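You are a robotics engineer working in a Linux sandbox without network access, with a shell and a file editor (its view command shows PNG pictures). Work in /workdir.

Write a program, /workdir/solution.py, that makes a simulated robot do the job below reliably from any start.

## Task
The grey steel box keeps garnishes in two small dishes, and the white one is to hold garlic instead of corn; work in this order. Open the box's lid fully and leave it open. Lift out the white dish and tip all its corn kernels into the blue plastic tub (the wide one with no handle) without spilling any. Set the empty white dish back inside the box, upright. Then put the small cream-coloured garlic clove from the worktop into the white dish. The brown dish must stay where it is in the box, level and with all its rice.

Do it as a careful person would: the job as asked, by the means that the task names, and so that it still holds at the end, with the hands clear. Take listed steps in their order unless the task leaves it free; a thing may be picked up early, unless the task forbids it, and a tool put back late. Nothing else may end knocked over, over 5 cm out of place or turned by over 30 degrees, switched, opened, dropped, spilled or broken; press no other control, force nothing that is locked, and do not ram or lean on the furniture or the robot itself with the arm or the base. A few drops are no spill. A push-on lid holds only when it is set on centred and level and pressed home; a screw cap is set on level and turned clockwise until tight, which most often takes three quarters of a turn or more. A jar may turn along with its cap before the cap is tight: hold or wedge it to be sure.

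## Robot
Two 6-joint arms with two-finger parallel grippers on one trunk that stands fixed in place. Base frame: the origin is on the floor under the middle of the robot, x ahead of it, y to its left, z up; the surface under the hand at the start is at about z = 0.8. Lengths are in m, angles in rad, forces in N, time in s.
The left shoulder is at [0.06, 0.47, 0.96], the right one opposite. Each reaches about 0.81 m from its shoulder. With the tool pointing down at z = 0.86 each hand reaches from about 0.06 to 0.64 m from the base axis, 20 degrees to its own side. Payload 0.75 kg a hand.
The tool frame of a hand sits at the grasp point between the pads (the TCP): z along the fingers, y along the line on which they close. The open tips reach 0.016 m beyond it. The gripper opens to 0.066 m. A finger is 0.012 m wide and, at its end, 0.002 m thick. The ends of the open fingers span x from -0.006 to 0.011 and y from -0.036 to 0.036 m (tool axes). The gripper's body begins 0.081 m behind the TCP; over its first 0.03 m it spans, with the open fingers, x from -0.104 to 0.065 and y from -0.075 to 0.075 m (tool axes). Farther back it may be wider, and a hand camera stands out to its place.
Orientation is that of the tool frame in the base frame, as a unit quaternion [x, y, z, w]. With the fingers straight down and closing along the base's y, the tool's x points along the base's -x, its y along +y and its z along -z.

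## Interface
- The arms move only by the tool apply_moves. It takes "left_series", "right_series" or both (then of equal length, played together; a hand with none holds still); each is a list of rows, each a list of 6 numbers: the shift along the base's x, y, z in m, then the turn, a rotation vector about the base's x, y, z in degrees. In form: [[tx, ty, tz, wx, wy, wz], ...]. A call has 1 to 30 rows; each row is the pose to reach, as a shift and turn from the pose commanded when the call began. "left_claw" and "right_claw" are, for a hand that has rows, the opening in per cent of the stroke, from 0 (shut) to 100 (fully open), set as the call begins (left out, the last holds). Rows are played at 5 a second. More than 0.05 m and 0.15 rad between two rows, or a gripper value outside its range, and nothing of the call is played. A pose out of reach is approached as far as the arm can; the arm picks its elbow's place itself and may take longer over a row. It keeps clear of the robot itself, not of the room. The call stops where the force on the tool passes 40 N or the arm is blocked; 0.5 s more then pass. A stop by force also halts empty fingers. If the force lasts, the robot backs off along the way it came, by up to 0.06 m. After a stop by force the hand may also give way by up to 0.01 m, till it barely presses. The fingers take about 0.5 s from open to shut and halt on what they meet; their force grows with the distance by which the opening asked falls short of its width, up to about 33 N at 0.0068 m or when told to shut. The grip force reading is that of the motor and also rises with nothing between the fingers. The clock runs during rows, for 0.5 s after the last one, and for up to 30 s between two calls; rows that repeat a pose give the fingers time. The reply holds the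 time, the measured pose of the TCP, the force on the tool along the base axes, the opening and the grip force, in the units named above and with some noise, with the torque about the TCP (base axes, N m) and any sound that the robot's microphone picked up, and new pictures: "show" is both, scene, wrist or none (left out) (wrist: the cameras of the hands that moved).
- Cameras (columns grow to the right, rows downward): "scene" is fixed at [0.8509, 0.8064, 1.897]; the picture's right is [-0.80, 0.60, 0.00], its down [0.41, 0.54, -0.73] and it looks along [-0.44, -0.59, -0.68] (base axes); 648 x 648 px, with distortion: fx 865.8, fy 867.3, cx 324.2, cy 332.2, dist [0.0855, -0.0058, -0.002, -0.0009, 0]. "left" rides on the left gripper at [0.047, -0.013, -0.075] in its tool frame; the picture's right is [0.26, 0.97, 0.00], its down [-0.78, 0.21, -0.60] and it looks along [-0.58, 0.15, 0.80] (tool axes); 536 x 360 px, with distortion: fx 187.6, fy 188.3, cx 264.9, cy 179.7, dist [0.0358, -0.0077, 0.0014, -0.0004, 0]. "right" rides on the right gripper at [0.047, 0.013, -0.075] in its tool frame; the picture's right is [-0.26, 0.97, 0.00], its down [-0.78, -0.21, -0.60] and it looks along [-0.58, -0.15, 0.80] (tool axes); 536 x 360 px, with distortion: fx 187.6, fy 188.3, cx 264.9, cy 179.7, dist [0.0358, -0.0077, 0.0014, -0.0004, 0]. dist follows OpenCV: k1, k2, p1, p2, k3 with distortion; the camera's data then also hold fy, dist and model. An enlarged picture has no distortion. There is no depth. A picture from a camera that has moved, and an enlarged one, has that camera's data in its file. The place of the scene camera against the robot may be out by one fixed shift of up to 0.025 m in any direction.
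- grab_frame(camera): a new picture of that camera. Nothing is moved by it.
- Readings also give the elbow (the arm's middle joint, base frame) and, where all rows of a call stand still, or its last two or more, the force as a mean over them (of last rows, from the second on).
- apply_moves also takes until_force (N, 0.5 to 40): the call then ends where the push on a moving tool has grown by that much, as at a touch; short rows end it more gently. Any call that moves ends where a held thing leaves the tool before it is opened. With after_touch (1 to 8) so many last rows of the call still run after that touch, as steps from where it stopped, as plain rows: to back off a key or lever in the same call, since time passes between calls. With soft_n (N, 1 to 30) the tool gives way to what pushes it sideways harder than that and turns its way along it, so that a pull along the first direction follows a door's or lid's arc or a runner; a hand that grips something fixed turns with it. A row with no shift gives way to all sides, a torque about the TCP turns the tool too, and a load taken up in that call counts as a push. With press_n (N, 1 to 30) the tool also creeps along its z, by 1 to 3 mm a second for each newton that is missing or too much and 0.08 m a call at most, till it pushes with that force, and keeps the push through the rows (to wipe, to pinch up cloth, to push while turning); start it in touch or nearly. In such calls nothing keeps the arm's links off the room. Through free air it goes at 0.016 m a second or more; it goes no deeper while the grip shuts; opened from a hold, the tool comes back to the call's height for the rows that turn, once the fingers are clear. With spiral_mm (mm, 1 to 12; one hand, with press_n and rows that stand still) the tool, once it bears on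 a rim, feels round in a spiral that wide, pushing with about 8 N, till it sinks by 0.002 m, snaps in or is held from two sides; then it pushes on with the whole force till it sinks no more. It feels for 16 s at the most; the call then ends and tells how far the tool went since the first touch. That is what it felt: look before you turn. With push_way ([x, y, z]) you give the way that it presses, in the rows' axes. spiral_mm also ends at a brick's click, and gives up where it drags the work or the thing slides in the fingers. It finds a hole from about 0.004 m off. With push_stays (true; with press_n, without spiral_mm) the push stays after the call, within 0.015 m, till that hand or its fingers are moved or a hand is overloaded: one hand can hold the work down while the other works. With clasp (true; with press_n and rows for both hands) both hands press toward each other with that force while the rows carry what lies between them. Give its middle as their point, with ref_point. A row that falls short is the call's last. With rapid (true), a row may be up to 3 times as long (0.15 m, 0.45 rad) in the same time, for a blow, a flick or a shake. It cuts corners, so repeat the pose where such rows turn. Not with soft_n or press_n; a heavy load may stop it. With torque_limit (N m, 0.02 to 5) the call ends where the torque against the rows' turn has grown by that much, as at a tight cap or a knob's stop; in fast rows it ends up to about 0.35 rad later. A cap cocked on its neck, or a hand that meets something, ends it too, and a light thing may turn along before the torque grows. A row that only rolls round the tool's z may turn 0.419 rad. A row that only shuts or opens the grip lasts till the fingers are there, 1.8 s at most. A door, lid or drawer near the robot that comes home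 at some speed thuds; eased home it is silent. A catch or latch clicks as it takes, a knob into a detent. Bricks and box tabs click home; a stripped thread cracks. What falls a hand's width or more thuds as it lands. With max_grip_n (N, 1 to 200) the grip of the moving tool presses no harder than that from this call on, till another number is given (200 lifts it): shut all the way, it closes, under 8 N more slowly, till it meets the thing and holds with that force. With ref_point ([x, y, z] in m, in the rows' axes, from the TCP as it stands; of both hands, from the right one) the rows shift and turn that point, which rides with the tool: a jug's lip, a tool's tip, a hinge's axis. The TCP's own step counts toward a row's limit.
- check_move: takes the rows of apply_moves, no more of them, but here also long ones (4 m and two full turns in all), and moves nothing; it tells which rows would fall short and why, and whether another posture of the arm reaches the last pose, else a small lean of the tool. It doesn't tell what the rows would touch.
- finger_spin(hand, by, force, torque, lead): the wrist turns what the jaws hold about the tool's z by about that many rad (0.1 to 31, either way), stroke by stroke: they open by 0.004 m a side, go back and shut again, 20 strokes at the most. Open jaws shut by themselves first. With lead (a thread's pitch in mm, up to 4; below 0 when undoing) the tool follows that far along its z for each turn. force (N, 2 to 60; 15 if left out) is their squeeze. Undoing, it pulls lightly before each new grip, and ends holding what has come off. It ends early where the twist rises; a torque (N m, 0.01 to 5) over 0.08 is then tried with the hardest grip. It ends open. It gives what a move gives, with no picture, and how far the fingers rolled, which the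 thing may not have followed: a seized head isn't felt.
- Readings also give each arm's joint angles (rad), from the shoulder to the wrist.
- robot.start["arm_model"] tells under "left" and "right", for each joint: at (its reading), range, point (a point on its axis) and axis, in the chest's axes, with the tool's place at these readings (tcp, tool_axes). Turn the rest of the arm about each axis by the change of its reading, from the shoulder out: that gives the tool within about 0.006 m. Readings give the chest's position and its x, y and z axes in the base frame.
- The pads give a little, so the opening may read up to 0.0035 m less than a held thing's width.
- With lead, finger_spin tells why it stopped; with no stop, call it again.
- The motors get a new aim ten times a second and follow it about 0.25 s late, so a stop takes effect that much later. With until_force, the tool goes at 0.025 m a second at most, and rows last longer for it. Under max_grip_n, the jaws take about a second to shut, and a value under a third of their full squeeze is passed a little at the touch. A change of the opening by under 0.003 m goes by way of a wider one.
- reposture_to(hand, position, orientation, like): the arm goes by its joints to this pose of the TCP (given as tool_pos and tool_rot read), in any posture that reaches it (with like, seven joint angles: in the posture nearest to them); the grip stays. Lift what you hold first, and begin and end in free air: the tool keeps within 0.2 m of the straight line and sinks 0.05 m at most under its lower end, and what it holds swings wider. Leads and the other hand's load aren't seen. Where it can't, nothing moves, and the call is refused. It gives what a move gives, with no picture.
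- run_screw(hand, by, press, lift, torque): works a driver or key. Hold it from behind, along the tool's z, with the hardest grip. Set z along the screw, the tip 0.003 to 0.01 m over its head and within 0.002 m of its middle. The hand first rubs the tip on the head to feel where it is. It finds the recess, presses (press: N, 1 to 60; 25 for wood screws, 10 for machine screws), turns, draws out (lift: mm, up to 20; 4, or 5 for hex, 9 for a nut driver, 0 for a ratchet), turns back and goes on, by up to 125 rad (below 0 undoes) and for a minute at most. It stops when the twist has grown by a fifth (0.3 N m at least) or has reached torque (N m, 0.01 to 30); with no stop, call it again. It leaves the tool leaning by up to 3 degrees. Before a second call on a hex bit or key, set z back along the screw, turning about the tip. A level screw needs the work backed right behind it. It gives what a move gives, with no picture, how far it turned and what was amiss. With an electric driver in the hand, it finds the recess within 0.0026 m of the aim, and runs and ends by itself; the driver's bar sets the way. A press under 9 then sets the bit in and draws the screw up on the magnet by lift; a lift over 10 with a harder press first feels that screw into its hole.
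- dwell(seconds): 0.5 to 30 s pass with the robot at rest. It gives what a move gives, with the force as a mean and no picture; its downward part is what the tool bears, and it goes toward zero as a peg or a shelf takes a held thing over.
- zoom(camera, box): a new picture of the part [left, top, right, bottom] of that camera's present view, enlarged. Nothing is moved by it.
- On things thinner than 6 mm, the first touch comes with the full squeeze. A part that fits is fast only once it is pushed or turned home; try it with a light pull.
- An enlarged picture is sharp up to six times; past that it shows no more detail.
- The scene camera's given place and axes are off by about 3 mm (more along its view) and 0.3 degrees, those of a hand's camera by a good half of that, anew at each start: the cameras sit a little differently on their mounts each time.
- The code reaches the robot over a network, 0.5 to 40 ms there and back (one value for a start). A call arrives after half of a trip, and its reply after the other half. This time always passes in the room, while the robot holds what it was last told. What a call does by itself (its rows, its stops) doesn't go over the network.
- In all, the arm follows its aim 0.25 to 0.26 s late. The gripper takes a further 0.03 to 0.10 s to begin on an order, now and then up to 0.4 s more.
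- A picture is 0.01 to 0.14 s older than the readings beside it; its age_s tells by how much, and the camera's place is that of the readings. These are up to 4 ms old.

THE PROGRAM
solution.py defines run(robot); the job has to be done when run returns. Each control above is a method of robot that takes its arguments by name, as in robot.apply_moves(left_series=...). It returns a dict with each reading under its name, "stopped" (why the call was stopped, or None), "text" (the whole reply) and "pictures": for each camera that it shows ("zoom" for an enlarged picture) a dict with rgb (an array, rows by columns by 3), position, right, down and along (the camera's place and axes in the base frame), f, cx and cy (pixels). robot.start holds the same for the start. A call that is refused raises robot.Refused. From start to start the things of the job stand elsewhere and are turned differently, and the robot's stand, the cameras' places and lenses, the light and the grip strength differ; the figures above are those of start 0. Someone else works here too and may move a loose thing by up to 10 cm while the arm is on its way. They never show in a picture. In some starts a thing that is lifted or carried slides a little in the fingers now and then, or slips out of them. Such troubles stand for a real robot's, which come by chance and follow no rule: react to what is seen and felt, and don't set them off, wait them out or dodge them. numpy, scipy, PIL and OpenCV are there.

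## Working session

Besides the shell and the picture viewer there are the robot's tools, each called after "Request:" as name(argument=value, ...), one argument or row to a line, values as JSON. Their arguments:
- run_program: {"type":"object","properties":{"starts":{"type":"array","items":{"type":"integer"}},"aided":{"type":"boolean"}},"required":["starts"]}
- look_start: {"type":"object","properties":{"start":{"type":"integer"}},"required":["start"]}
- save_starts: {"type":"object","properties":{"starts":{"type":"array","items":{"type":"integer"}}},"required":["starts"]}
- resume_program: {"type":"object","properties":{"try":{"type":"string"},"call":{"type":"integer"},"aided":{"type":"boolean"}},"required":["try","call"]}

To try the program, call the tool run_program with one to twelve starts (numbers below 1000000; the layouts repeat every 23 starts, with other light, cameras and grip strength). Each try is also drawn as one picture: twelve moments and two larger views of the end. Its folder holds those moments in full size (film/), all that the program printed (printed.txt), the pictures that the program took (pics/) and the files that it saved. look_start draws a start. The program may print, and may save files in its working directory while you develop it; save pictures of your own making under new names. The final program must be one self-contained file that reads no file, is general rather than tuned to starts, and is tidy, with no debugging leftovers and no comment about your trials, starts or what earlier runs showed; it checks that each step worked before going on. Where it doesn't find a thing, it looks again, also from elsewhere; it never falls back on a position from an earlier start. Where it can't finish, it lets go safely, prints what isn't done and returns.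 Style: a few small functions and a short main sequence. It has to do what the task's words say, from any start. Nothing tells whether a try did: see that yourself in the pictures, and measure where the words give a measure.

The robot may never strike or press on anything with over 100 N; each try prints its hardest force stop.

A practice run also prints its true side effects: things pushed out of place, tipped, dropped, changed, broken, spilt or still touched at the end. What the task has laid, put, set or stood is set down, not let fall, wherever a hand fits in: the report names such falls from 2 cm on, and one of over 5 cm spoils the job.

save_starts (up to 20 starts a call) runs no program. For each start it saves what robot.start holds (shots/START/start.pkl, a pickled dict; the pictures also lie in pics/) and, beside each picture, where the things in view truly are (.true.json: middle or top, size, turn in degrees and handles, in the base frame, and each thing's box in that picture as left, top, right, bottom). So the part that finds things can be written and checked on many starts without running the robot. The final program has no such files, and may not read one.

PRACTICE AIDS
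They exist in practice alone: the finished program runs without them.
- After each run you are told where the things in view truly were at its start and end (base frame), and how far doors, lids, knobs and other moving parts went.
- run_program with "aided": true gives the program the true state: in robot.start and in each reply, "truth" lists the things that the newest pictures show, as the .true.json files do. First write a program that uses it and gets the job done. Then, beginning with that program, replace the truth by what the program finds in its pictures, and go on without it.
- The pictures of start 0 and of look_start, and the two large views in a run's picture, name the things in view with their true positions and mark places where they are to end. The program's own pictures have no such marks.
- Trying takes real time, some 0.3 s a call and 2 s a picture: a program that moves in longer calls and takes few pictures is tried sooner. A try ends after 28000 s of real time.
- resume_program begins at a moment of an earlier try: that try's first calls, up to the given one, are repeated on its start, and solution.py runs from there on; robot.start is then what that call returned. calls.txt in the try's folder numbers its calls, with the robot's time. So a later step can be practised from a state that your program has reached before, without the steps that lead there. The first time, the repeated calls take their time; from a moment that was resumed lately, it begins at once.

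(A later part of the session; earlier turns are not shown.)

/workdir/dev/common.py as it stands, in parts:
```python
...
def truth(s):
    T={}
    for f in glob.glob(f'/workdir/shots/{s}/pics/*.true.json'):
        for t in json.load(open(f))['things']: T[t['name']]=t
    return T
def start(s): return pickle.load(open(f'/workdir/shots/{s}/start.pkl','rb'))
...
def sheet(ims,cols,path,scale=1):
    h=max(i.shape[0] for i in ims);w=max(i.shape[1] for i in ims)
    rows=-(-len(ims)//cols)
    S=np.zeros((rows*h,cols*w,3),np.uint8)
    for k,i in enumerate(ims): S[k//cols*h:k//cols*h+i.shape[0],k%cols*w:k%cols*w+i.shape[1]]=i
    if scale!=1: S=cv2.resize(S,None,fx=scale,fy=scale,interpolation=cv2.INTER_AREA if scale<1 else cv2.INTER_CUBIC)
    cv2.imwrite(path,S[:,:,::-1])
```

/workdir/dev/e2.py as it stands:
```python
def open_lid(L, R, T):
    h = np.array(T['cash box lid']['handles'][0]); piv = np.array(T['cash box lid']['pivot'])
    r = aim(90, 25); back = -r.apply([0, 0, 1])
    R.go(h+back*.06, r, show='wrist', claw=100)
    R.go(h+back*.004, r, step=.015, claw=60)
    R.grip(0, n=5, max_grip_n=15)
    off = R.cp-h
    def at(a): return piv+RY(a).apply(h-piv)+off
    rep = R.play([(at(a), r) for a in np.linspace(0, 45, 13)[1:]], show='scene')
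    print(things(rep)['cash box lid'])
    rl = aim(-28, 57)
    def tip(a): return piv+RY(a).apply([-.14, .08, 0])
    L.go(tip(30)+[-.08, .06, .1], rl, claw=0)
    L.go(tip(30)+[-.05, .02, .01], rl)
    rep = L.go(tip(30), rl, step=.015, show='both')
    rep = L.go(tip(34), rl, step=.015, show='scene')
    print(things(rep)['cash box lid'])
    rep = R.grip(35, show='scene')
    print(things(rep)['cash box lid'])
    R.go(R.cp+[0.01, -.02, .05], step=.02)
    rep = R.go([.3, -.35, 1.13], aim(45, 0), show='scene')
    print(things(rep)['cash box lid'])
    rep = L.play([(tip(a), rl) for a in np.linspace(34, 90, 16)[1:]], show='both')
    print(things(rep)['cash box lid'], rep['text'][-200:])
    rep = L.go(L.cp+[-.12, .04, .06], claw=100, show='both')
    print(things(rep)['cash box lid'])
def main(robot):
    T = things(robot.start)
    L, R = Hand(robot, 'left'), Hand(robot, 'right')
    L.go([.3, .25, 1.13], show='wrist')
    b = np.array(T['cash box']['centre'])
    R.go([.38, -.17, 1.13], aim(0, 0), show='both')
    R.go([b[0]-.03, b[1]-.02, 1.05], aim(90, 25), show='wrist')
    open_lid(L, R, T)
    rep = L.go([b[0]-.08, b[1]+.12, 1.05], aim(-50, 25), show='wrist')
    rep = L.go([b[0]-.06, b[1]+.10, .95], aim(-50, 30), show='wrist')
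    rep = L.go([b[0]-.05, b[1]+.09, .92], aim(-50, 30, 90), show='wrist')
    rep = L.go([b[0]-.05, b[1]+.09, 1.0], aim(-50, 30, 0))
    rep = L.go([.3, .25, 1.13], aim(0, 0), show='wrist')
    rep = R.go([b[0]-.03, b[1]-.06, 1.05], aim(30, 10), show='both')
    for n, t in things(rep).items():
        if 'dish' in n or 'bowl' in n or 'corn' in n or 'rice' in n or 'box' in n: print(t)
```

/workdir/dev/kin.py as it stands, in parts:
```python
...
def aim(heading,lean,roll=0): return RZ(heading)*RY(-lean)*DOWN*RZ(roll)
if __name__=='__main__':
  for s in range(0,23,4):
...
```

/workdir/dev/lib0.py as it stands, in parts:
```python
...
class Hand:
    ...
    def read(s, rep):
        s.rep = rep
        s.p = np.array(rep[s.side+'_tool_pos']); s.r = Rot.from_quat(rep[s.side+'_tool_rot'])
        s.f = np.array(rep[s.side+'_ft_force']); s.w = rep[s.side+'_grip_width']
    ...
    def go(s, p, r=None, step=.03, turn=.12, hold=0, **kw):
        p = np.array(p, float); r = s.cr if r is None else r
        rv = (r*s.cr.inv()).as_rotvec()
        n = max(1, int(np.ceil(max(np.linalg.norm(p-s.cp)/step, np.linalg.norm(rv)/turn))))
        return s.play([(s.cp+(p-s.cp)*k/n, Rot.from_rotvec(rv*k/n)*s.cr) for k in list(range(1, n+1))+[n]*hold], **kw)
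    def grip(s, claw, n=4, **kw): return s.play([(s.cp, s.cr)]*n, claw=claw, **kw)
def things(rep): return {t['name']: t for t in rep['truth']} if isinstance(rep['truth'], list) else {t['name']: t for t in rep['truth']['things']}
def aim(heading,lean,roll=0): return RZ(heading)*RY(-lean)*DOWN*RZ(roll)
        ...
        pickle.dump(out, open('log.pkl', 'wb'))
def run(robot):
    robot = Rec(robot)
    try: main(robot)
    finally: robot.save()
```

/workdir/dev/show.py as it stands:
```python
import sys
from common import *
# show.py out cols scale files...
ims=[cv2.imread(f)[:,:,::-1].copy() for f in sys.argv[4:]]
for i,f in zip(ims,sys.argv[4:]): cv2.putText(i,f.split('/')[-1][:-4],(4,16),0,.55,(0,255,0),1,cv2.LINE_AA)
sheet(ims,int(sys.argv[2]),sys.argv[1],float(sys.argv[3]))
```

View /tmp/a.png

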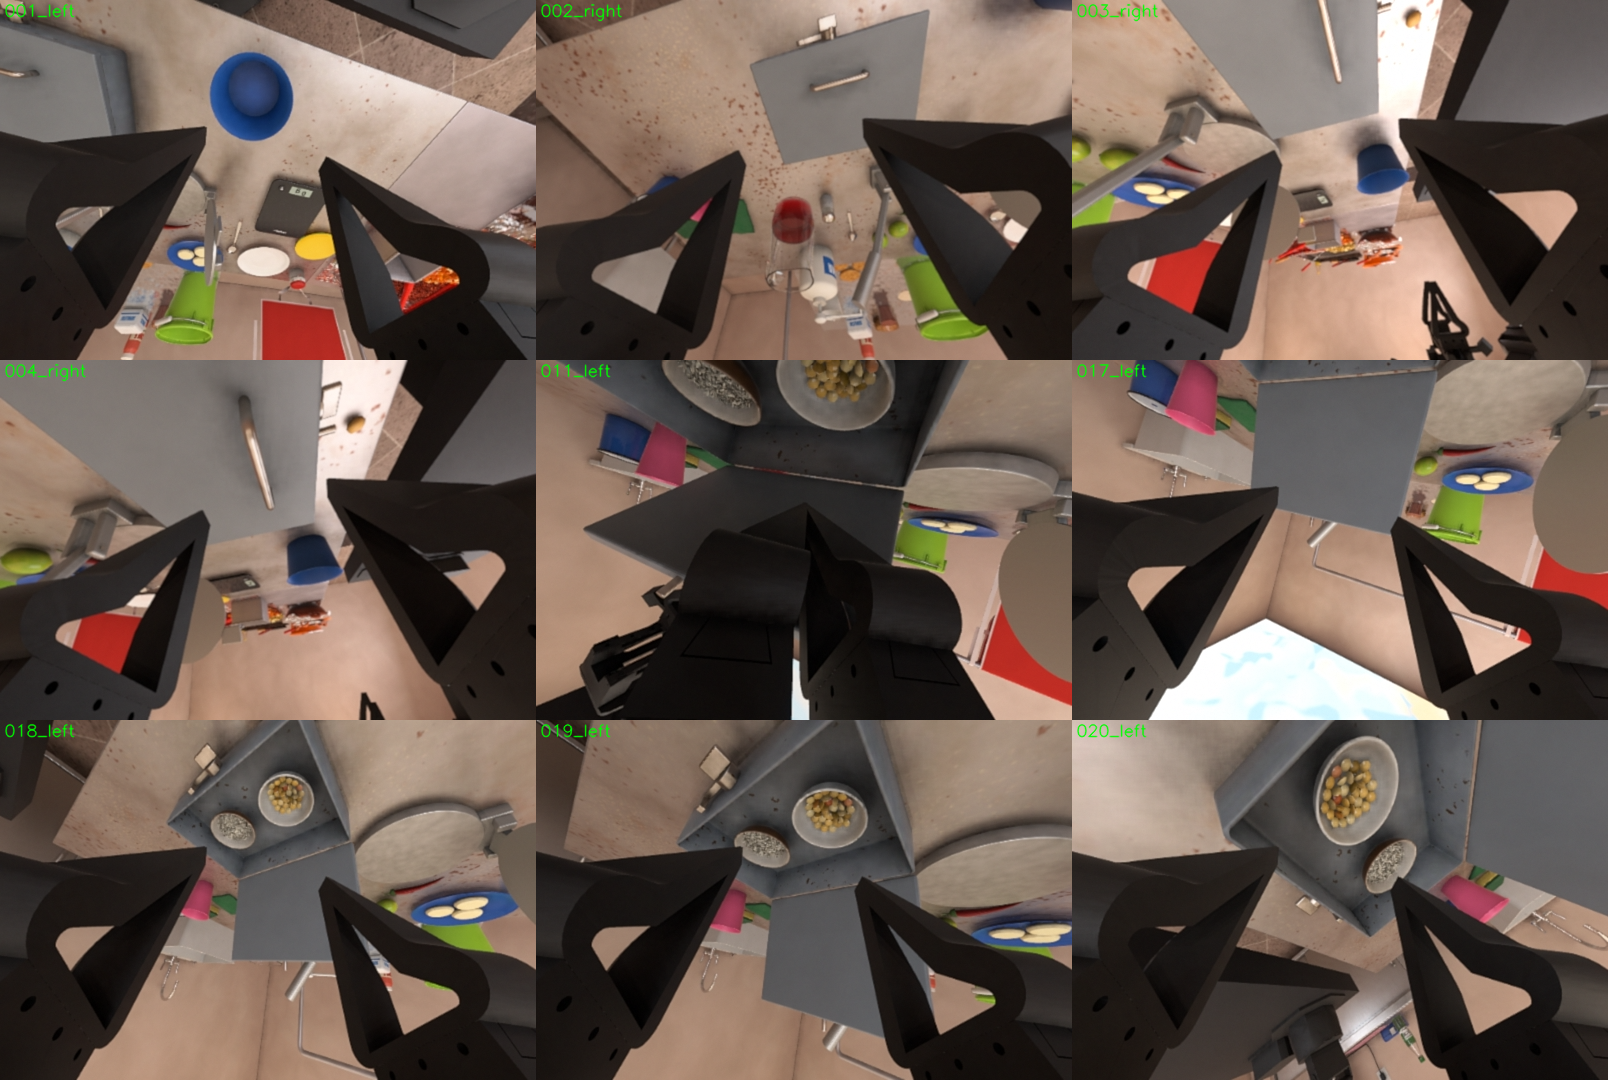

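View /tmp/b.png

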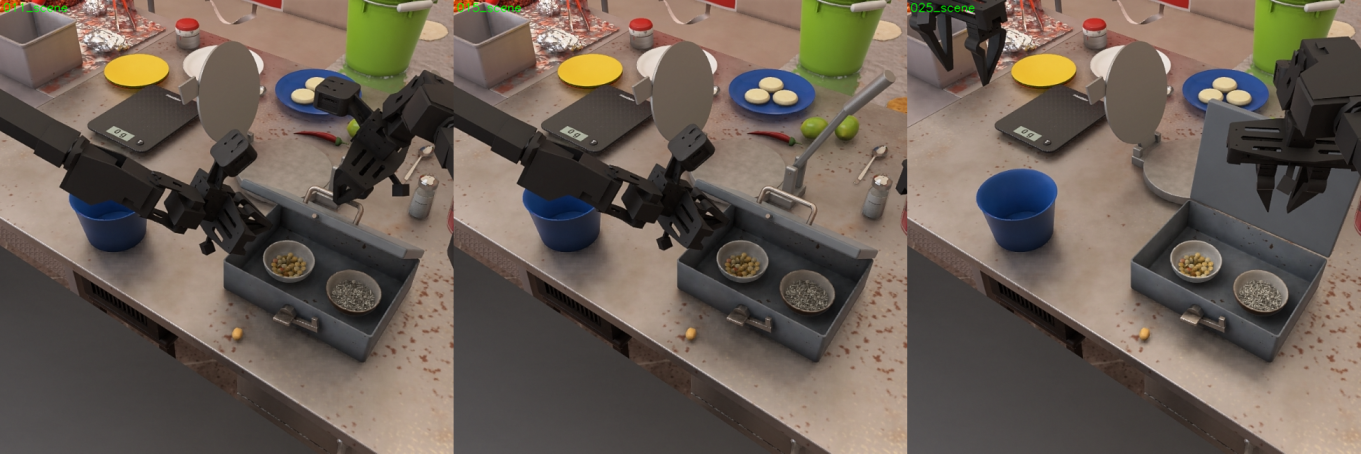

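```bash
cd /workdir && python3 - <<'E'
s=open('dev/lib0.py').read()
s=s.replace("def run(robot):\n","import builtins\ndef print(*a):\n    with open('mylog.txt','a') as f: builtins.print(*a,file=f)\ndef run(robot):\n")
open('dev/lib0.py','w').write(s)
s=open('dev/e2.py').read()
s=s[:s.index('def main')]
s=s.replace(", show='scene')\n    print(things(rep)['cash box lid'])",")").replace("show='both'","show='wrist'").replace("step=.015, show='wrist')\n    rep = L.go(tip(34)","step=.015)\n    rep = L.go(tip(34)")
s+='''
def main(robot):
    T = things(robot.start)
    L, R = Hand(robot, 'left'), Hand(robot, 'right')
    b = np.array(T['cash box']['centre'])
    R.go([.3, -.35, 1.13], aim(0, 0))
    L.go([b[0]-.07, b[1]+.13, 1.12], aim(-30, 0), show='wrist', hold=3)
    L.go([b[0]-.09, b[1]+.10, 1.02], aim(-55, 20), show='wrist', hold=3)
    L.go([b[0]-.07, b[1]+.08, 1.02], aim(-55, 20, 90), show='wrist', hold=3)
    L.go([.3, .25, 1.13], aim(0, 0), show='wrist', hold=3)
    R.go([.38, -.17, 1.13], aim(0, 0), show='wrist', hold=3)
    R.go([b[0]-.04, b[1]-.05, 1.0], aim(10, 10), show='wrist', hold=3)
    R.go([b[0]-.03, b[1]-.10, 1.03], aim(90, 25), show='wrist', hold=3)
    open_lid(L, R, T)
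    R.grip(100)
    rep = L.go([b[0]-.08, b[1]+.15, 1.05], aim(-50, 20), show='wrist', hold=3)
    rep = L.go([b[0]-.05, b[1]+.12, .92], aim(-50, 25, 90), show='wrist', hold=3)
    rep = L.go([b[0]-.05, b[1]+.12, 1.0], aim(-50, 25, 0))
    rep = L.go([.3, .25, 1.13], aim(0, 0))
    rep = R.go([b[0]-.06, b[1]-.06, 1.05], aim(30, 10), show='both', hold=3)
'''
open('dev/e2.py','w').write(s)
E
grep -n "things(rep)\|show" dev/e2.py | head -12; cat dev/lib0.py dev/e2.py > solution.py
```

```text
4:    R.go(h+back*.06, r, show='wrist', claw=100)
19:    rep = L.play([(tip(a), rl) for a in np.linspace(34, 90, 16)[1:]], show='wrist')
20:    print(things(rep)['cash box lid'], rep['text'][-200:])
21:    rep = L.go(L.cp+[-.12, .04, .06], claw=100, show='wrist')
22:    print(things(rep)['cash box lid'])
29:    L.go([b[0]-.07, b[1]+.13, 1.12], aim(-30, 0), show='wrist', hold=3)
30:    L.go([b[0]-.09, b[1]+.10, 1.02], aim(-55, 20), show='wrist', hold=3)
31:    L.go([b[0]-.07, b[1]+.08, 1.02], aim(-55, 20, 90), show='wrist', hold=3)
32:    L.go([.3, .25, 1.13], aim(0, 0), show='wrist', hold=3)
33:    R.go([.38, -.17, 1.13], aim(0, 0), show='wrist', hold=3)
34:    R.go([b[0]-.04, b[1]-.05, 1.0], aim(10, 10), show='wrist', hold=3)
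35:    R.go([b[0]-.03, b[1]-.10, 1.03], aim(90, 25), show='wrist', hold=3)
```

Request:
run_program(
  starts=[0,2,4,10,15,20],
  aided=true,
)

```text
start 0: the program ran to its end; ended at 67 s after 27 calls; force stops 0; side effects: none; picture: runs/006_start0/film.png
truly, at the start (base frame, m): cash box lid middle [0.429, -0.12, 0.873], turned to -0.0 degrees (shut 0.0, open 100.0); plastic tub middle [0.366, 0.185, 0.845], turned -7.0 degrees; garlic clove middle [0.289, -0.1, 0.807], turned -147.0 degrees; cash box hook middle [0.331, -0.131, 0.834], turned to 80.0 degrees (shut 0.0, open 80.0); cash box middle [0.43, -0.12, 0.832], turned -90.0 degrees; press lever middle [0.65, -0.1, 0.997], turned to 115.0 degrees (shut -14.0, open 115.0); kitchen scale tare button middle [0.544, 0.365, 0.819], slid to -0.0 (shut 0.0, open 0.002)
truly, at the end (base frame, m): cash box lid middle [0.427, -0.121, 0.873], turned to -0.0 degrees (shut 0.0, open 100.0); plastic tub middle [0.366, 0.185, 0.845], turned -7.0 degrees; garlic clove middle [0.289, -0.1, 0.807], turned -147.0 degrees; cash box hook middle [0.328, -0.132, 0.834], turned to 80.0 degrees (shut 0.0, open 80.0); cash box middle [0.427, -0.121, 0.832], turned -90.0 degrees; press lever middle [0.65, -0.1, 0.997], turned to 115.0 degrees (shut -14.0, open 115.0); plastic cup middle [0.57, -0.45, 0.854], turned -90.0 degrees; sealed salt shaker middle [0.7, -0.18, 0.844], turned -90.0 degrees; kitchen scale tare button middle [0.544, 0.365, 0.819], slid to -0.0 (shut 0.0, open 0.002); hibiscus jug middle [0.74, -0.3, 0.905], turned -50.0 degrees; press plate middle [0.647, 0.215, 0.933], turned to 105.0 degrees (shut 0.0, open 105.0)
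truly, parts that move: cash box lid turns from 0 (shut) to 100 (open) degrees: -0 at the start, -0 to 44.6 on the way, -0 at the end; cash box hook turns from 0 (shut) to 80 (open) degrees: 80 at the start, 80 to 80 on the way, 80 at the end; press lever turns from -14 (shut) to 115 (open) degrees: 115 at the start, 115 to 115 on the way, 115 at the end; kitchen scale tare button slides from 0 (shut) to 2 (open) mm: -0 at the start, -0 to -0 on the way, -0 at the end; press plate turns from 0 (shut) to 105 (open) degrees: 105 at the start, 105 to 105 on the way, 105 at the end

start 2: the program ran to its end; ended at 67 s after 27 calls; force stops 0; side effects: none; picture: runs/006_start2/film.png
truly, at the start (base frame, m): cash box lid middle [0.479, -0.12, 0.873], turned to -0.0 degrees (shut 0.0, open 100.0); plastic tub middle [0.47, 0.133, 0.845], turned 62.0 degrees; garlic clove middle [0.302, 0.097, 0.807], turned -144.0 degrees; cash box hook middle [0.381, -0.131, 0.834], turned to 80.0 degrees (shut 0.0, open 80.0); cash box middle [0.48, -0.12, 0.832], turned -90.0 degrees
truly, at the end (base frame, m): cash box lid middle [0.48, -0.119, 0.873], turned to -0.0 degrees (shut 0.0, open 100.0); plastic tub middle [0.514, 0.185, 0.845], turned 62.0 degrees; garlic clove middle [0.302, 0.097, 0.807], turned -144.0 degrees; cash box hook middle [0.382, -0.13, 0.834], turned to 80.0 degrees (shut 0.0, open 80.0); cash box middle [0.481, -0.119, 0.832], turned -89.0 degrees; press lever middle [0.7, -0.1, 0.997], turned to 115.0 degrees (shut -14.0, open 115.0); plastic cup middle [0.62, -0.45, 0.854], turned -90.0 degrees; sealed salt shaker middle [0.75, -0.18, 0.844], turned -90.0 degrees; hibiscus jug middle [0.79, -0.3, 0.905], turned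 -50.0 degrees
truly, parts that move: cash box lid turns from 0 (shut) to 100 (open) degrees: -0 at the start, -0 to 41.6 on the way, -0 at the end; cash box hook turns from 0 (shut) to 80 (open) degrees: 80 at the start, 80 to 80 on the way, 80 at the end; press lever turns from -14 (shut) to 115 (open) degrees: 115 at the start, 115 to 115 on the way, 115 at the end; press plate turns from 0 (shut) to 105 (open) degrees: 105 at the start, 105 to 105 on the way, 105 at the end; kitchen scale tare button slides from 0 (shut) to 2 (open) mm: -0 at the start, -0 to -0 on the way, -0 at the end

start 4: the program ran to its end; ended at 67 s after 27 calls; force stops 0; side effects: none; picture: runs/006_start4/film.png
truly, at the start (base frame, m): cash box lid middle [0.429, -0.07, 0.873], turned to -0.0 degrees (shut 0.0, open 100.0); plastic tub middle [0.394, 0.143, 0.845], turned 1.0 degrees; garlic clove middle [0.266, 0.031, 0.807], turned -11.0 degrees; cash box hook middle [0.331, -0.081, 0.834], turned to 80.0 degrees (shut 0.0, open 80.0); cash box middle [0.43, -0.07, 0.832], turned -90.0 degrees; press lever middle [0.65, -0.05, 0.997], turned to 115.0 degrees (shut -14.0, open 115.0)
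truly, at the end (base frame, m): cash box lid middle [0.544, -0.066, 0.953], turned to 100.0 degrees (shut 0.0, open 100.0); dip dish middle [0.431, -0.013, 0.819], turned -89.0 degrees; plastic tub middle [0.394, 0.143, 0.845], turned 1.0 degrees; cash box top [0.431, -0.068, 0.804], turned -89.0 degrees; garlic clove middle [0.266, 0.031, 0.807], turned -11.0 degrees; dip dish middle [0.432, -0.128, 0.819], turned -89.0 degrees; cash box hook middle [0.332, -0.08, 0.834], turned to 80.0 degrees (shut 0.0, open 80.0); cash box middle [0.431, -0.068, 0.832], turned -89.0 degrees; press lever middle [0.65, -0.05, 0.997], turned to 115.0 degrees (shut -14.0, open 115.0); plastic cup middle [0.57, -0.4, 0.854], turned -90.0 degrees; sealed salt shaker middle [0.7, -0.13, 0.844], turned -90.0 degrees; press plate middle [0.647, 0.265, 0.933], turned to 105.0 degrees (shut 0.0, open 105.0); hibiscus jug middle [0.74, -0.25, 0.905], turned -50.0 degrees; kitchen scale tare button middle [0.544, 0.415, 0.819], slid to -0.0 (shut 0.0, open 0.002); tortilla press middle [0.65, 0.121, 0.843], turned -90.0 degrees
truly, parts that move: cash box lid turns from 0 (shut) to 100 (open) degrees: -0 at the start, -0 to 100 on the way, 100 at the end; cash box hook turns from 0 (shut) to 80 (open) degrees: 80 at the start, 80 to 80 on the way, 80 at the end; press lever turns from -14 (shut) to 115 (open) degrees: 115 at the start, 115 to 115 on the way, 115 at the end; press plate turns from 0 (shut) to 105 (open) degrees: 105 at the start, 105 to 105 on the way, 105 at the end; kitchen scale tare button slides from 0 (shut) to 2 (open) mm: -0 at the start, -0 to -0 on the way, -0 at the end

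start 10: the program ran to its end; ended at 66 s after 27 calls; force stops 0; side effects: none; picture: runs/006_start10/film.png
truly, at the start (base frame, m): cash box lid middle [0.429, -0.17, 0.873], turned to -0.0 degrees (shut 0.0, open 100.0); plastic tub middle [0.451, 0.193, 0.845], turned -93.0 degrees; garlic clove middle [0.253, 0.08, 0.807], turned -1.0 degrees; cash box hook middle [0.331, -0.181, 0.834], turned to 80.0 degrees (shut 0.0, open 80.0); cash box middle [0.43, -0.17, 0.832], turned -90.0 degrees; press lever middle [0.65, -0.15, 0.997], turned to 115.0 degrees (shut -14.0, open 115.0); kitchen scale tare button middle [0.544, 0.315, 0.819], slid to -0.0 (shut 0.0, open 0.002)
truly, at the end (base frame, m): cash box lid middle [0.428, -0.17, 0.873], turned to -0.0 degrees (shut 0.0, open 100.0); plastic tub middle [0.451, 0.193, 0.845], turned -93.0 degrees; garlic clove middle [0.253, 0.08, 0.807], turned -1.0 degrees; cash box hook middle [0.329, -0.181, 0.834], turned to 80.0 degrees (shut 0.0, open 80.0); cash box middle [0.429, -0.17, 0.832], turned -90.0 degrees; press lever middle [0.65, -0.15, 0.997], turned to 115.0 degrees (shut -14.0, open 115.0); plastic cup middle [0.57, -0.5, 0.854], turned -90.0 degrees; sealed salt shaker middle [0.7, -0.23, 0.844], turned -90.0 degrees; kitchen scale tare button middle [0.544, 0.315, 0.819], slid to -0.0 (shut 0.0, open 0.002); hibiscus jug middle [0.74, -0.35, 0.905], turned -50.0 degrees
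truly, parts that move: cash box lid turns from 0 (shut) to 100 (open) degrees: -0 at the start, -0 to 44 on the way, -0 at the end; cash box hook turns from 0 (shut) to 80 (open) degrees: 80 at the start, 80 to 80 on the way, 80 at the end; press lever turns from -14 (shut) to 115 (open) degrees: 115 at the start, 115 to 115 on the way, 115 at the end; kitchen scale tare button slides from 0 (shut) to 2 (open) mm: -0 at the start, -0 to -0 on the way, -0 at the end; press plate turns from 0 (shut) to 105 (open) degrees: 105 at the start, 105 to 105 on the way, 105 at the end

start 15: the program ran to its end; ended at 64 s after 27 calls; force stops 0; side effects: none; picture: runs/006_start15/film.png
truly, at the start (base frame, m): cash box lid middle [0.429, -0.17, 0.873], turned to -0.0 degrees (shut 0.0, open 100.0); plastic tub middle [0.32, 0.188, 0.845], turned -143.0 degrees; garlic clove middle [0.325, -0.006, 0.807], turned 134.0 degrees; cash box hook middle [0.331, -0.181, 0.834], turned to 80.0 degrees (shut 0.0, open 80.0); cash box middle [0.43, -0.17, 0.832], turned -90.0 degrees; press lever middle [0.65, -0.15, 0.997], turned to 115.0 degrees (shut -14.0, open 115.0); press plate middle [0.647, 0.165, 0.933], turned to 105.0 degrees (shut 0.0, open 105.0)
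truly, at the end (base frame, m): cash box lid middle [0.428, -0.17, 0.873], turned to -0.0 degrees (shut 0.0, open 100.0); plastic tub middle [0.32, 0.188, 0.845], turned -143.0 degrees; garlic clove middle [0.325, -0.006, 0.807], turned 134.0 degrees; cash box hook middle [0.329, -0.184, 0.834], turned to 80.0 degrees (shut 0.0, open 80.0); cash box middle [0.428, -0.17, 0.832], turned -88.0 degrees; press lever middle [0.65, -0.15, 0.997], turned to 115.0 degrees (shut -14.0, open 115.0); plastic cup middle [0.57, -0.5, 0.854], turned -90.0 degrees; sealed salt shaker middle [0.7, -0.23, 0.844], turned -90.0 degrees; hibiscus jug middle [0.74, -0.35, 0.905], turned -50.0 degrees; tortilla press middle [0.65, 0.022, 0.843], turned -90.0 degrees
truly, parts that move: cash box lid turns from 0 (shut) to 100 (open) degrees: -0 at the start, -0 to 43 on the way, -0 at the end; cash box hook turns from 0 (shut) to 80 (open) degrees: 80 at the start, 80 to 80 on the way, 80 at the end; press lever turns from -14 (shut) to 115 (open) degrees: 115 at the start, 115 to 115 on the way, 115 at the end; press plate turns from 0 (shut) to 105 (open) degrees: 105 at the start, 105 to 105 on the way, 105 at the end; kitchen scale tare button slides from 0 (shut) to 2 (open) mm: -0 at the start, -0 to -0 on the way, -0 at the end

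start 20: the program ran to its end; ended at 69 s after 27 calls; force stops 0; side effects: none; picture: runs/006_start20/film.png
truly, at the start (base frame, m): cash box lid middle [0.429, -0.02, 0.873], turned to -0.0 degrees (shut 0.0, open 100.0); plastic tub middle [0.458, 0.303, 0.845], turned -170.0 degrees; garlic clove middle [0.271, 0.045, 0.807], turned 113.0 degrees; cash box hook middle [0.331, -0.031, 0.834], turned to 80.0 degrees (shut 0.0, open 80.0); cash box middle [0.43, -0.02, 0.832], turned -90.0 degrees; press lever middle [0.65, 0.0, 0.997], turned to 115.0 degrees (shut -14.0, open 115.0); press plate middle [0.647, 0.315, 0.933], turned to 105.0 degrees (shut 0.0, open 105.0)
truly, at the end (base frame, m): cash box lid middle [0.545, -0.018, 0.953], turned to 100.0 degrees (shut 0.0, open 100.0); dip dish middle [0.433, 0.039, 0.819], turned -91.0 degrees; plastic tub middle [0.458, 0.303, 0.845], turned -170.0 degrees; cash box top [0.432, -0.016, 0.804], turned -91.0 degrees; garlic clove middle [0.271, 0.045, 0.807], turned 113.0 degrees; dip dish middle [0.431, -0.077, 0.819], turned -91.0 degrees; cash box hook middle [0.333, -0.025, 0.834], turned to 80.0 degrees (shut 0.0, open 80.0); cash box middle [0.432, -0.016, 0.832], turned -91.0 degrees; press lever middle [0.65, 0.0, 0.997], turned to 115.0 degrees (shut -14.0, open 115.0); plastic cup middle [0.57, -0.35, 0.854], turned -90.0 degrees; sealed salt shaker middle [0.7, -0.08, 0.844], turned -90.0 degrees; press plate middle [0.647, 0.315, 0.933], turned to 105.0 degrees (shut 0.0, open 105.0); hibiscus jug middle [0.74, -0.2, 0.905], turned -50.0 degrees; tortilla press middle [0.65, 0.171, 0.843], turned -90.0 degrees
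truly, parts that move: cash box lid turns from 0 (shut) to 100 (open) degrees: -0 at the start, -0 to 100 on the way, 100 at the end; cash box hook turns from 0 (shut) to 80 (open) degrees: 80 at the start, 80 to 80 on the way, 80 at the end; press lever turns from -14 (shut) to 115 (open) degrees: 115 at the start, 115 to 115 on the way, 115 at the end; press plate turns from 0 (shut) to 105 (open) degrees: 105 at the start, 105 to 105 on the way, 105 at the end
```

```bash
cd /workdir; sed -n 9,24p runs/006_start0/mylog.txt | cut -c1-170; cd dev; python3 show.py /tmp/a.png 4 .6 ../runs/006_start0/film/0[4-9]*.png ../runs/006_start0/film/1*.png
```

```text
right t 26.4 cmd [ 0.39   -0.1454  0.9604] err [-1.3    -3.6429  6.3215] rot [0.2 0.8 0.5] F [-2.3 -1.6  2.9] w 0.066 0.0 None
right t 27.8 cmd [ 0.39   -0.1217  0.9096] err [-0.3    -3.4095  6.0748] rot [0.3 0.7 0.5] F [2.5 0.9 6.6] w 0.0401 0.1 None
right t 31.3 cmd [ 0.39   -0.1217  0.9096] err [-1.1    -3.2095  2.9748] rot [0.3 1.3 0.2] F [-4.1 -4.5  3.1] w 0.0075 18.8 None
right t 34.2 cmd [ 0.4571 -0.1217  0.9895] err [-5.1675 -3.0095 -0.5405] rot [-0.   2.2 -0.3] F [-17.9 -11.3  -4.1] w 0.0059 14.0 None
left t 36.7 cmd [0.3188 0.02   1.035 ] err [-9.4564 74.4     6.6   ] rot [-3.9  1.9  3.4] F [ 0.1 -1.2  5.4] w 0.0 25.7 None
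left t 38.0 cmd [ 0.3488 -0.02    0.945 ] err [-14.2564  75.3      2.6   ] rot [-3.2  1.7  3. ] F [-5.3 10.4  1.5] w 0.0 25.8 None
left t 39.3 cmd [ 0.3988 -0.04    0.935 ] err [-13.6564  75.1      2.3   ] rot [-3.1  1.7  2.9] F [-6.6 11.   2.2] w 0.0 25.5 None
left t 40.0 cmd [ 0.4039 -0.04    0.9433] err [-14.1347  75.4     -3.887 ] rot [-2.6  1.8  2.8] F [-5.8  6.9 -0.6] w 0.0 25.4 None
right t 41.5 cmd [ 0.4571 -0.1217  0.9895] err [-3.7675 -2.8095  0.0595] rot [0.2 1.7 0.4] F [-13.3  -8.1  -3.5] w 0.0232 0.2 None
right t 42.6 cmd [ 0.4671 -0.1417  1.0395] err [-2.0675 -0.9095 -4.4405] rot [-0.1  1.9  0.6] F [-14.3  -8.5  -6.5] w 0.0232 0.0 None
right t 45.3 cmd [ 0.3  -0.35  1.13] err [3.6 1.7 0.6] rot [0.7 1.  0.1] F [8.2 4.6 4.3] w 0.0232 0.0 None
left t 48.8 cmd [ 0.52  -0.04   1.005] err [-13.8  72.9  -3.2] rot [-3.1  2.1  3. ] F [-12.1  11.7   0. ] w 0.0 25.6 None
{'name': 'cash box lid', 'centre': [0.427, -0.121, 0.873], 'handles': [[0.387, -0.121, 0.906]], 'moves': 'turns', 'axis': [0.0, 1.0, 0.0], 'pivot': [0.517, -0.12, 0.865],
left joints allow a turn about the tool's z of: [4.189, -1.92]
chest position: [-0.0001, -0.0001, 0.96]
chest axes: [[1.0, 0.0, 0.0], [0.0, 1.0, 0.0], [0.0, 0.0, 1.0]]
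```

View /tmp/a.png

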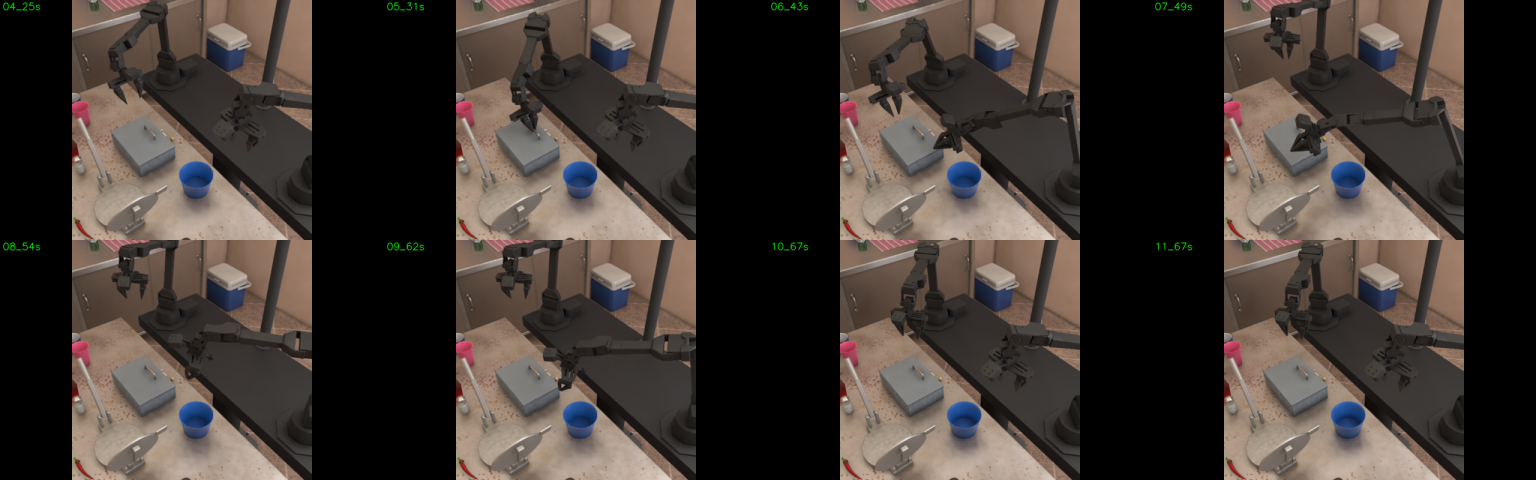

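```bash
cd /workdir; head -5 runs/006_start0/mylog.txt | cut -c1-170; python3 - <<'E'
import pickle
L=pickle.load(open('/workdir/runs/006_start0/log.pkl','rb'))
for n,k,r in L[1:6]:
    print(list(r.keys()) if n=='x' else '', [l for l in r['text'].split('\n') if not l.startswith(('left_','right_','chest'))], r['left_joint angles'])
print(L[3][2].keys())
E
```

```text
right t 2.0 cmd [ 0.3  -0.35  1.13] err [ 1.7  1.8 -0.5] rot [-0.1  0.5  0.3] F [10.8  5.9  8.8] w 0.066 0.0 None
left t 5.3 cmd [0.36 0.01 1.12] err [-9.5 72.5  2.4] rot [ 0.  -0.4  4.6] F [-9.3 13.8 -8.7] w 0.066 0.0 None
left t 7.5 cmd [ 0.34 -0.02  1.02] err [ -7.8  72.6 -12.2] rot [1.  2.3 4.8] F [ 11.2 -16.9   3.7] w 0.066 0.2 None
left t 11.4 cmd [ 0.36 -0.04  1.02] err [-12.4  72.3   0.6] rot [-0.4  2.6  4.4] F [-9.4 14.3 -5.1] w 0.066 0.0 None
left t 16.9 cmd [0.3  0.25 1.13] err [-6.3 68.2  0.6] rot [ 1.  -0.   4.1] F [ 8.  -6.9  4.7] w 0.066 0.0 None
 ['t: 2.0', "right joints allow a turn about the tool's z of: [2.443, -3.491]"] [-0.002, -0.335, 0.0, 1.583, 0.0, 1.901, -0.003]
 ['t: 5.3', 'left hand out of reach, approached as far as the arm can: row 14 (row 14: joint 5 at its end (1 is at the shoulder); short by 0.014 m and 0.017 rad)', "left joints allow a turn about the tool's z of: [3.491, -2.443]"] [0.93, 0.663, 0.0, 0.335, -0.007, 2.14, 0.482]
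 ['t: 7.5', "left joints allow a turn about the tool's z of: [3.142, -2.793]"] [1.0, 0.276, 0.0, 1.41, -0.019, 1.145, 0.133]
 ['t: 11.4', "left joints allow a turn about the tool's z of: [1.571, -4.538]"] [0.988, 0.351, 0.0, 1.258, 0.003, 1.203, -1.461]
 ['t: 16.9', "left joints allow a turn about the tool's z of: [3.665, -2.269]"] [0.586, -0.236, 0.0, 1.59, -0.014, 1.799, 0.654]
dict_keys(['stopped', 'text', 't', 'left_tool_pos', 'left_tool_rot', 'left_ft_force', 'left_mean force', 'left_wrist_torque', 'left_grip_width', 'left_gripper_force', 'left_joint angles', 'left_elbow', 'right_tool_pos', 'right_tool_rot', 'right_ft_force', 'right_mean force', 'right_wrist_torque', 'right_grip_width', 'right_gripper_force', 'right_joint angles', 'right_elbow', "left joints allow a turn about the tool's z of", 'chest position', 'chest axes', 'truth', 'pictures'])
```

```bash
cd /workdir
cd dev && cat > fit0.py <<'E'
from common import *
from scipy.optimize import least_squares
from scipy.ndimage import map_coordinates
np.set_printoptions(precision=1,suppress=True,linewidth=170)
def getlog(run):
    L=pickle.load(open(f'/workdir/runs/{run}/log.pkl','rb'))
    for i,(n,k,r) in enumerate(L):
        for c,p in r['pictures'].items():
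            f=f'/workdir/runs/{run}/pics/{i:03d}_{c}.png'
            p['file']=f
    return L
def rgb(p): return cv2.imread(p['file'])[:,:,::-1].copy()
def pj(p,X):
    c=(X-p['position'])@np.array([p['right'],p['down'],p['along']]).T
    z=np.maximum(c[...,2],1e-3);x=c[...,0]/z;y=c[...,1]/z;r=np.minimum(x*x+y*y,4)
    k1,k2,p1,p2,k3=p.get('dist',np.zeros(5));g=1+k1*r+k2*r*r
    return np.stack([p['f']*(x*g+2*p1*x*y+p2*(r+2*x*x))+p['cx'],p.get('fy',p['f'])*(y*g+p1*(r+2*y*y)+2*p2*x*y)+p['cy']],-1)
def edges(b,yaw,eye):
    R=Rot.from_euler('z',yaw,degrees=True);e=R.inv().apply(eye-[b[0],b[1],.8])
    C=np.array([[-.09,-.125],[-.09,.125],[.09,.125],[.09,-.125]]);vis=[e[0]<-.1,e[1]>.135,e[0]>.1,e[1]<-.135]
    S=[]
    for i in range(4):
        a,c=C[i],C[(i+1)%4];S.append((np.r_[a,.079],np.r_[c,.079]))
        if vis[i]: S.append((np.r_[a,.001],np.r_[c,.001]))
        if vis[i]!=vis[i-1]: S.append((np.r_[a,0],np.r_[a,.079]))
    P=[];D=[]
    for a,c in S:
        n=int(np.linalg.norm(c-a)/.004);t=np.linspace(.04,.96,n)[:,None];P.append(a+t*(c-a));D.append(np.tile((c-a)/np.linalg.norm(c-a),(n,1)))
    return R.apply(np.vstack(P))+[b[0],b[1],.8],R.apply(np.vstack(D))
def seen(x,X,tcp): return Rot.from_rotvec(x[:3]).inv().apply(X-tcp-x[3:])+tcp
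def fit(p,im,tcp,P,D,mask,x0=None):
    F=cv2.GaussianBlur(np.log(im.astype(np.float32)+12),(0,0),.8)
    F=np.dstack([F.mean(2),3*(F[...,0]-F[...,2]),3*(F[...,0]-F[...,1])])
    def samp(F,u): return cv2.remap(F,u[...,0].astype(np.float32),u[...,1].astype(np.float32),cv2.INTER_LINEAR)
    def geo(x):
        u=pj(p,seen(x,P,tcp));t=pj(p,seen(x,P+.001*D,tcp))-u;t/=np.linalg.norm(t,axis=1)[:,None]+1e-9
        return u,np.c_[-t[:,1],t[:,0]]
    rng=np.random.default_rng(0);sig=np.r_[[.06]*3,[.008]*3]
    x=np.zeros(6);s=sig.copy()
    for it,w in enumerate([6,6,5,4,4,3,3,2,2,2,1.5,1.5]):
        G=cv2.GaussianBlur(F,(0,0),w*.5);xs=x+rng.normal(size=(400,6))*s;sc=[]
        U=[geo(a) for a in xs];u=np.array([a[0] for a in U]);n=np.array([a[1] for a in U])
        d=np.linalg.norm(samp(G,u+w*n)-samp(G,u-w*n),axis=2);ok=samp(mask,u)>.99
        sc=np.where(ok,np.minimum(d,.5)-.2,0).sum(1)-1*((xs/sig)**2).sum(1)
        e=xs[np.argsort(-sc)[:25]];x=e.mean(0);s=e.std(0)*1.2+sig*.02
    for r in[5,3,3,2]:
        u,n=geo(x);o=np.arange(-r,r+.01,.25);q=u[:,None]+o[None,:,None]*n[:,None]
        d=np.linalg.norm(samp(F,q+n[:,None])-samp(F,q-n[:,None]),axis=2);k=d.argmax(1)
        ok=(samp(mask,q).min(1)>.99)&(d.max(1)>.06)&(k>0)&(k<len(o)-1);tg=q[np.arange(len(k)),k]
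        f=lambda x:np.r_[((pj(p,seen(x,P[ok],tcp))-tg[ok])*n[ok]).sum(1),.5*x/sig]
        S=least_squares(f,x,loss='cauchy',f_scale=.5,x_scale=sig);x=S.x
    cov=np.linalg.inv(S.jac.T@S.jac)
    return x,(abs(S.fun[:-6])<.7).sum(),len(P),np.sqrt(np.diag(cov)),tg[ok]
if __name__=='__main__':
  M={}
  for c in['left','right']:
    A=np.array([start(s)['pictures'][c]['rgb'].max(2) for s in range(23)])
    m=((A<70).mean(0)>.6).astype(np.uint8);m=cv2.morphologyEx(m,cv2.MORPH_OPEN,np.ones((3,3)))
    m[:100]=0;M[c]=1-cv2.dilate(m,np.ones((13,13))).astype(np.float32);M[c][:3]=0;M[c][:,:3]=0;M[c][:,-3:]=0
  pickle.dump(M,open('masks.pkl','wb'))
  ims=[];out=[]
  for s in[0,2,4,10,15,20]:
    L=getlog(f'006_start{s}');b=truth(s)['cash box']['centre']
    for i in range(0,10):
      r=L[i][2]
      for c in['left','right']:
        if c not in r['pictures'] or i==5: continue
        p=r['pictures'][c];im=rgb(p) if i else start(s)['pictures'][c]['rgb'].copy();tcp=np.array(r[c+'_tool_pos']);P,D=edges(b,0,p['position'])
        x,g,n,sd,tg=fit(p,im,tcp,P,D,M[c]);rt=Rot.from_quat(r[c+'_tool_rot'])
        print(s,i,c[0],'rot',np.degrees(x[:3]),'tool',np.degrees(rt.inv().apply(x[:3])),'t',x[3:]*1000,g,n,'sd',sd[3:]*1000,'q',np.degrees(np.array(r[c+'_joint angles'])[[0,1,3,4,5,6]]).round())
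        out.append((s,i,c,x,g,sd,r[c+'_joint angles']))
        for u in pj(p,seen(x,P,tcp)): cv2.circle(im,(int(round(np.clip(u[0],-9,999))),int(round(np.clip(u[1],-9,999)))),0,(0,255,0))
        if s in(4,): ims.append(im[:260])
  sheet(ims,3,'/tmp/a.png');pickle.dump(out,open('errs.pkl','wb'))
E
time python3 fit0.py | sort -k1,1n -k3,3 -k2,2n
```

```text
0 0 l rot [-19.4   1.7   0.1] tool [19.4  1.7  0. ] t [17.8 39.6 -2.6] 103 359 sd [8.  2.6 4.1] q [ -0. -19.  91.   0. 109.  -0.]
0 2 l rot [1.3 5.6 0.4] tool [ 1.2  5.6 -0.4] t [28.8  2.8  8.3] 196 359 sd [1.9 2.1 1.8] q [ 53.  38.  19.  -0. 123.  28.]
0 0 r rot [-3.  -0.1  2. ] tool [ 3.  -0.2 -2. ] t [1.5 0.3 8.5] 226 314 sd [1.4 4.8 1.2] q [ 50.   9.  64.   0. 108.  50.][ WARN:0@11.907] global loadsave.cpp:275 findDecoder imread_('/workdir/runs/006_start0/pics/003_left.png'): can't open/read file: check file path/integrity
Traceback (most recent call last):
  File "/workdir/dev/fit0.py", line 68, in <module>
    p=r['pictures'][c];im=rgb(p) if i else start(s)['pictures'][c]['rgb'].copy();tcp=np.array(r[c+'_tool_pos']);P,D=edges(b,0,p['position'])
                          ~~~^^^
  File "/workdir/dev/fit0.py", line 12, in rgb
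    def rgb(p): return cv2.imread(p['file'])[:,:,::-1].copy()
                       ~~~~~~~~~~~~~~~~~~~~~^^^^^^^^^^
TypeError: 'NoneType' object is not subscriptable

real	0m12.488s
user	0m12.252s
sys	0m0.415s
```

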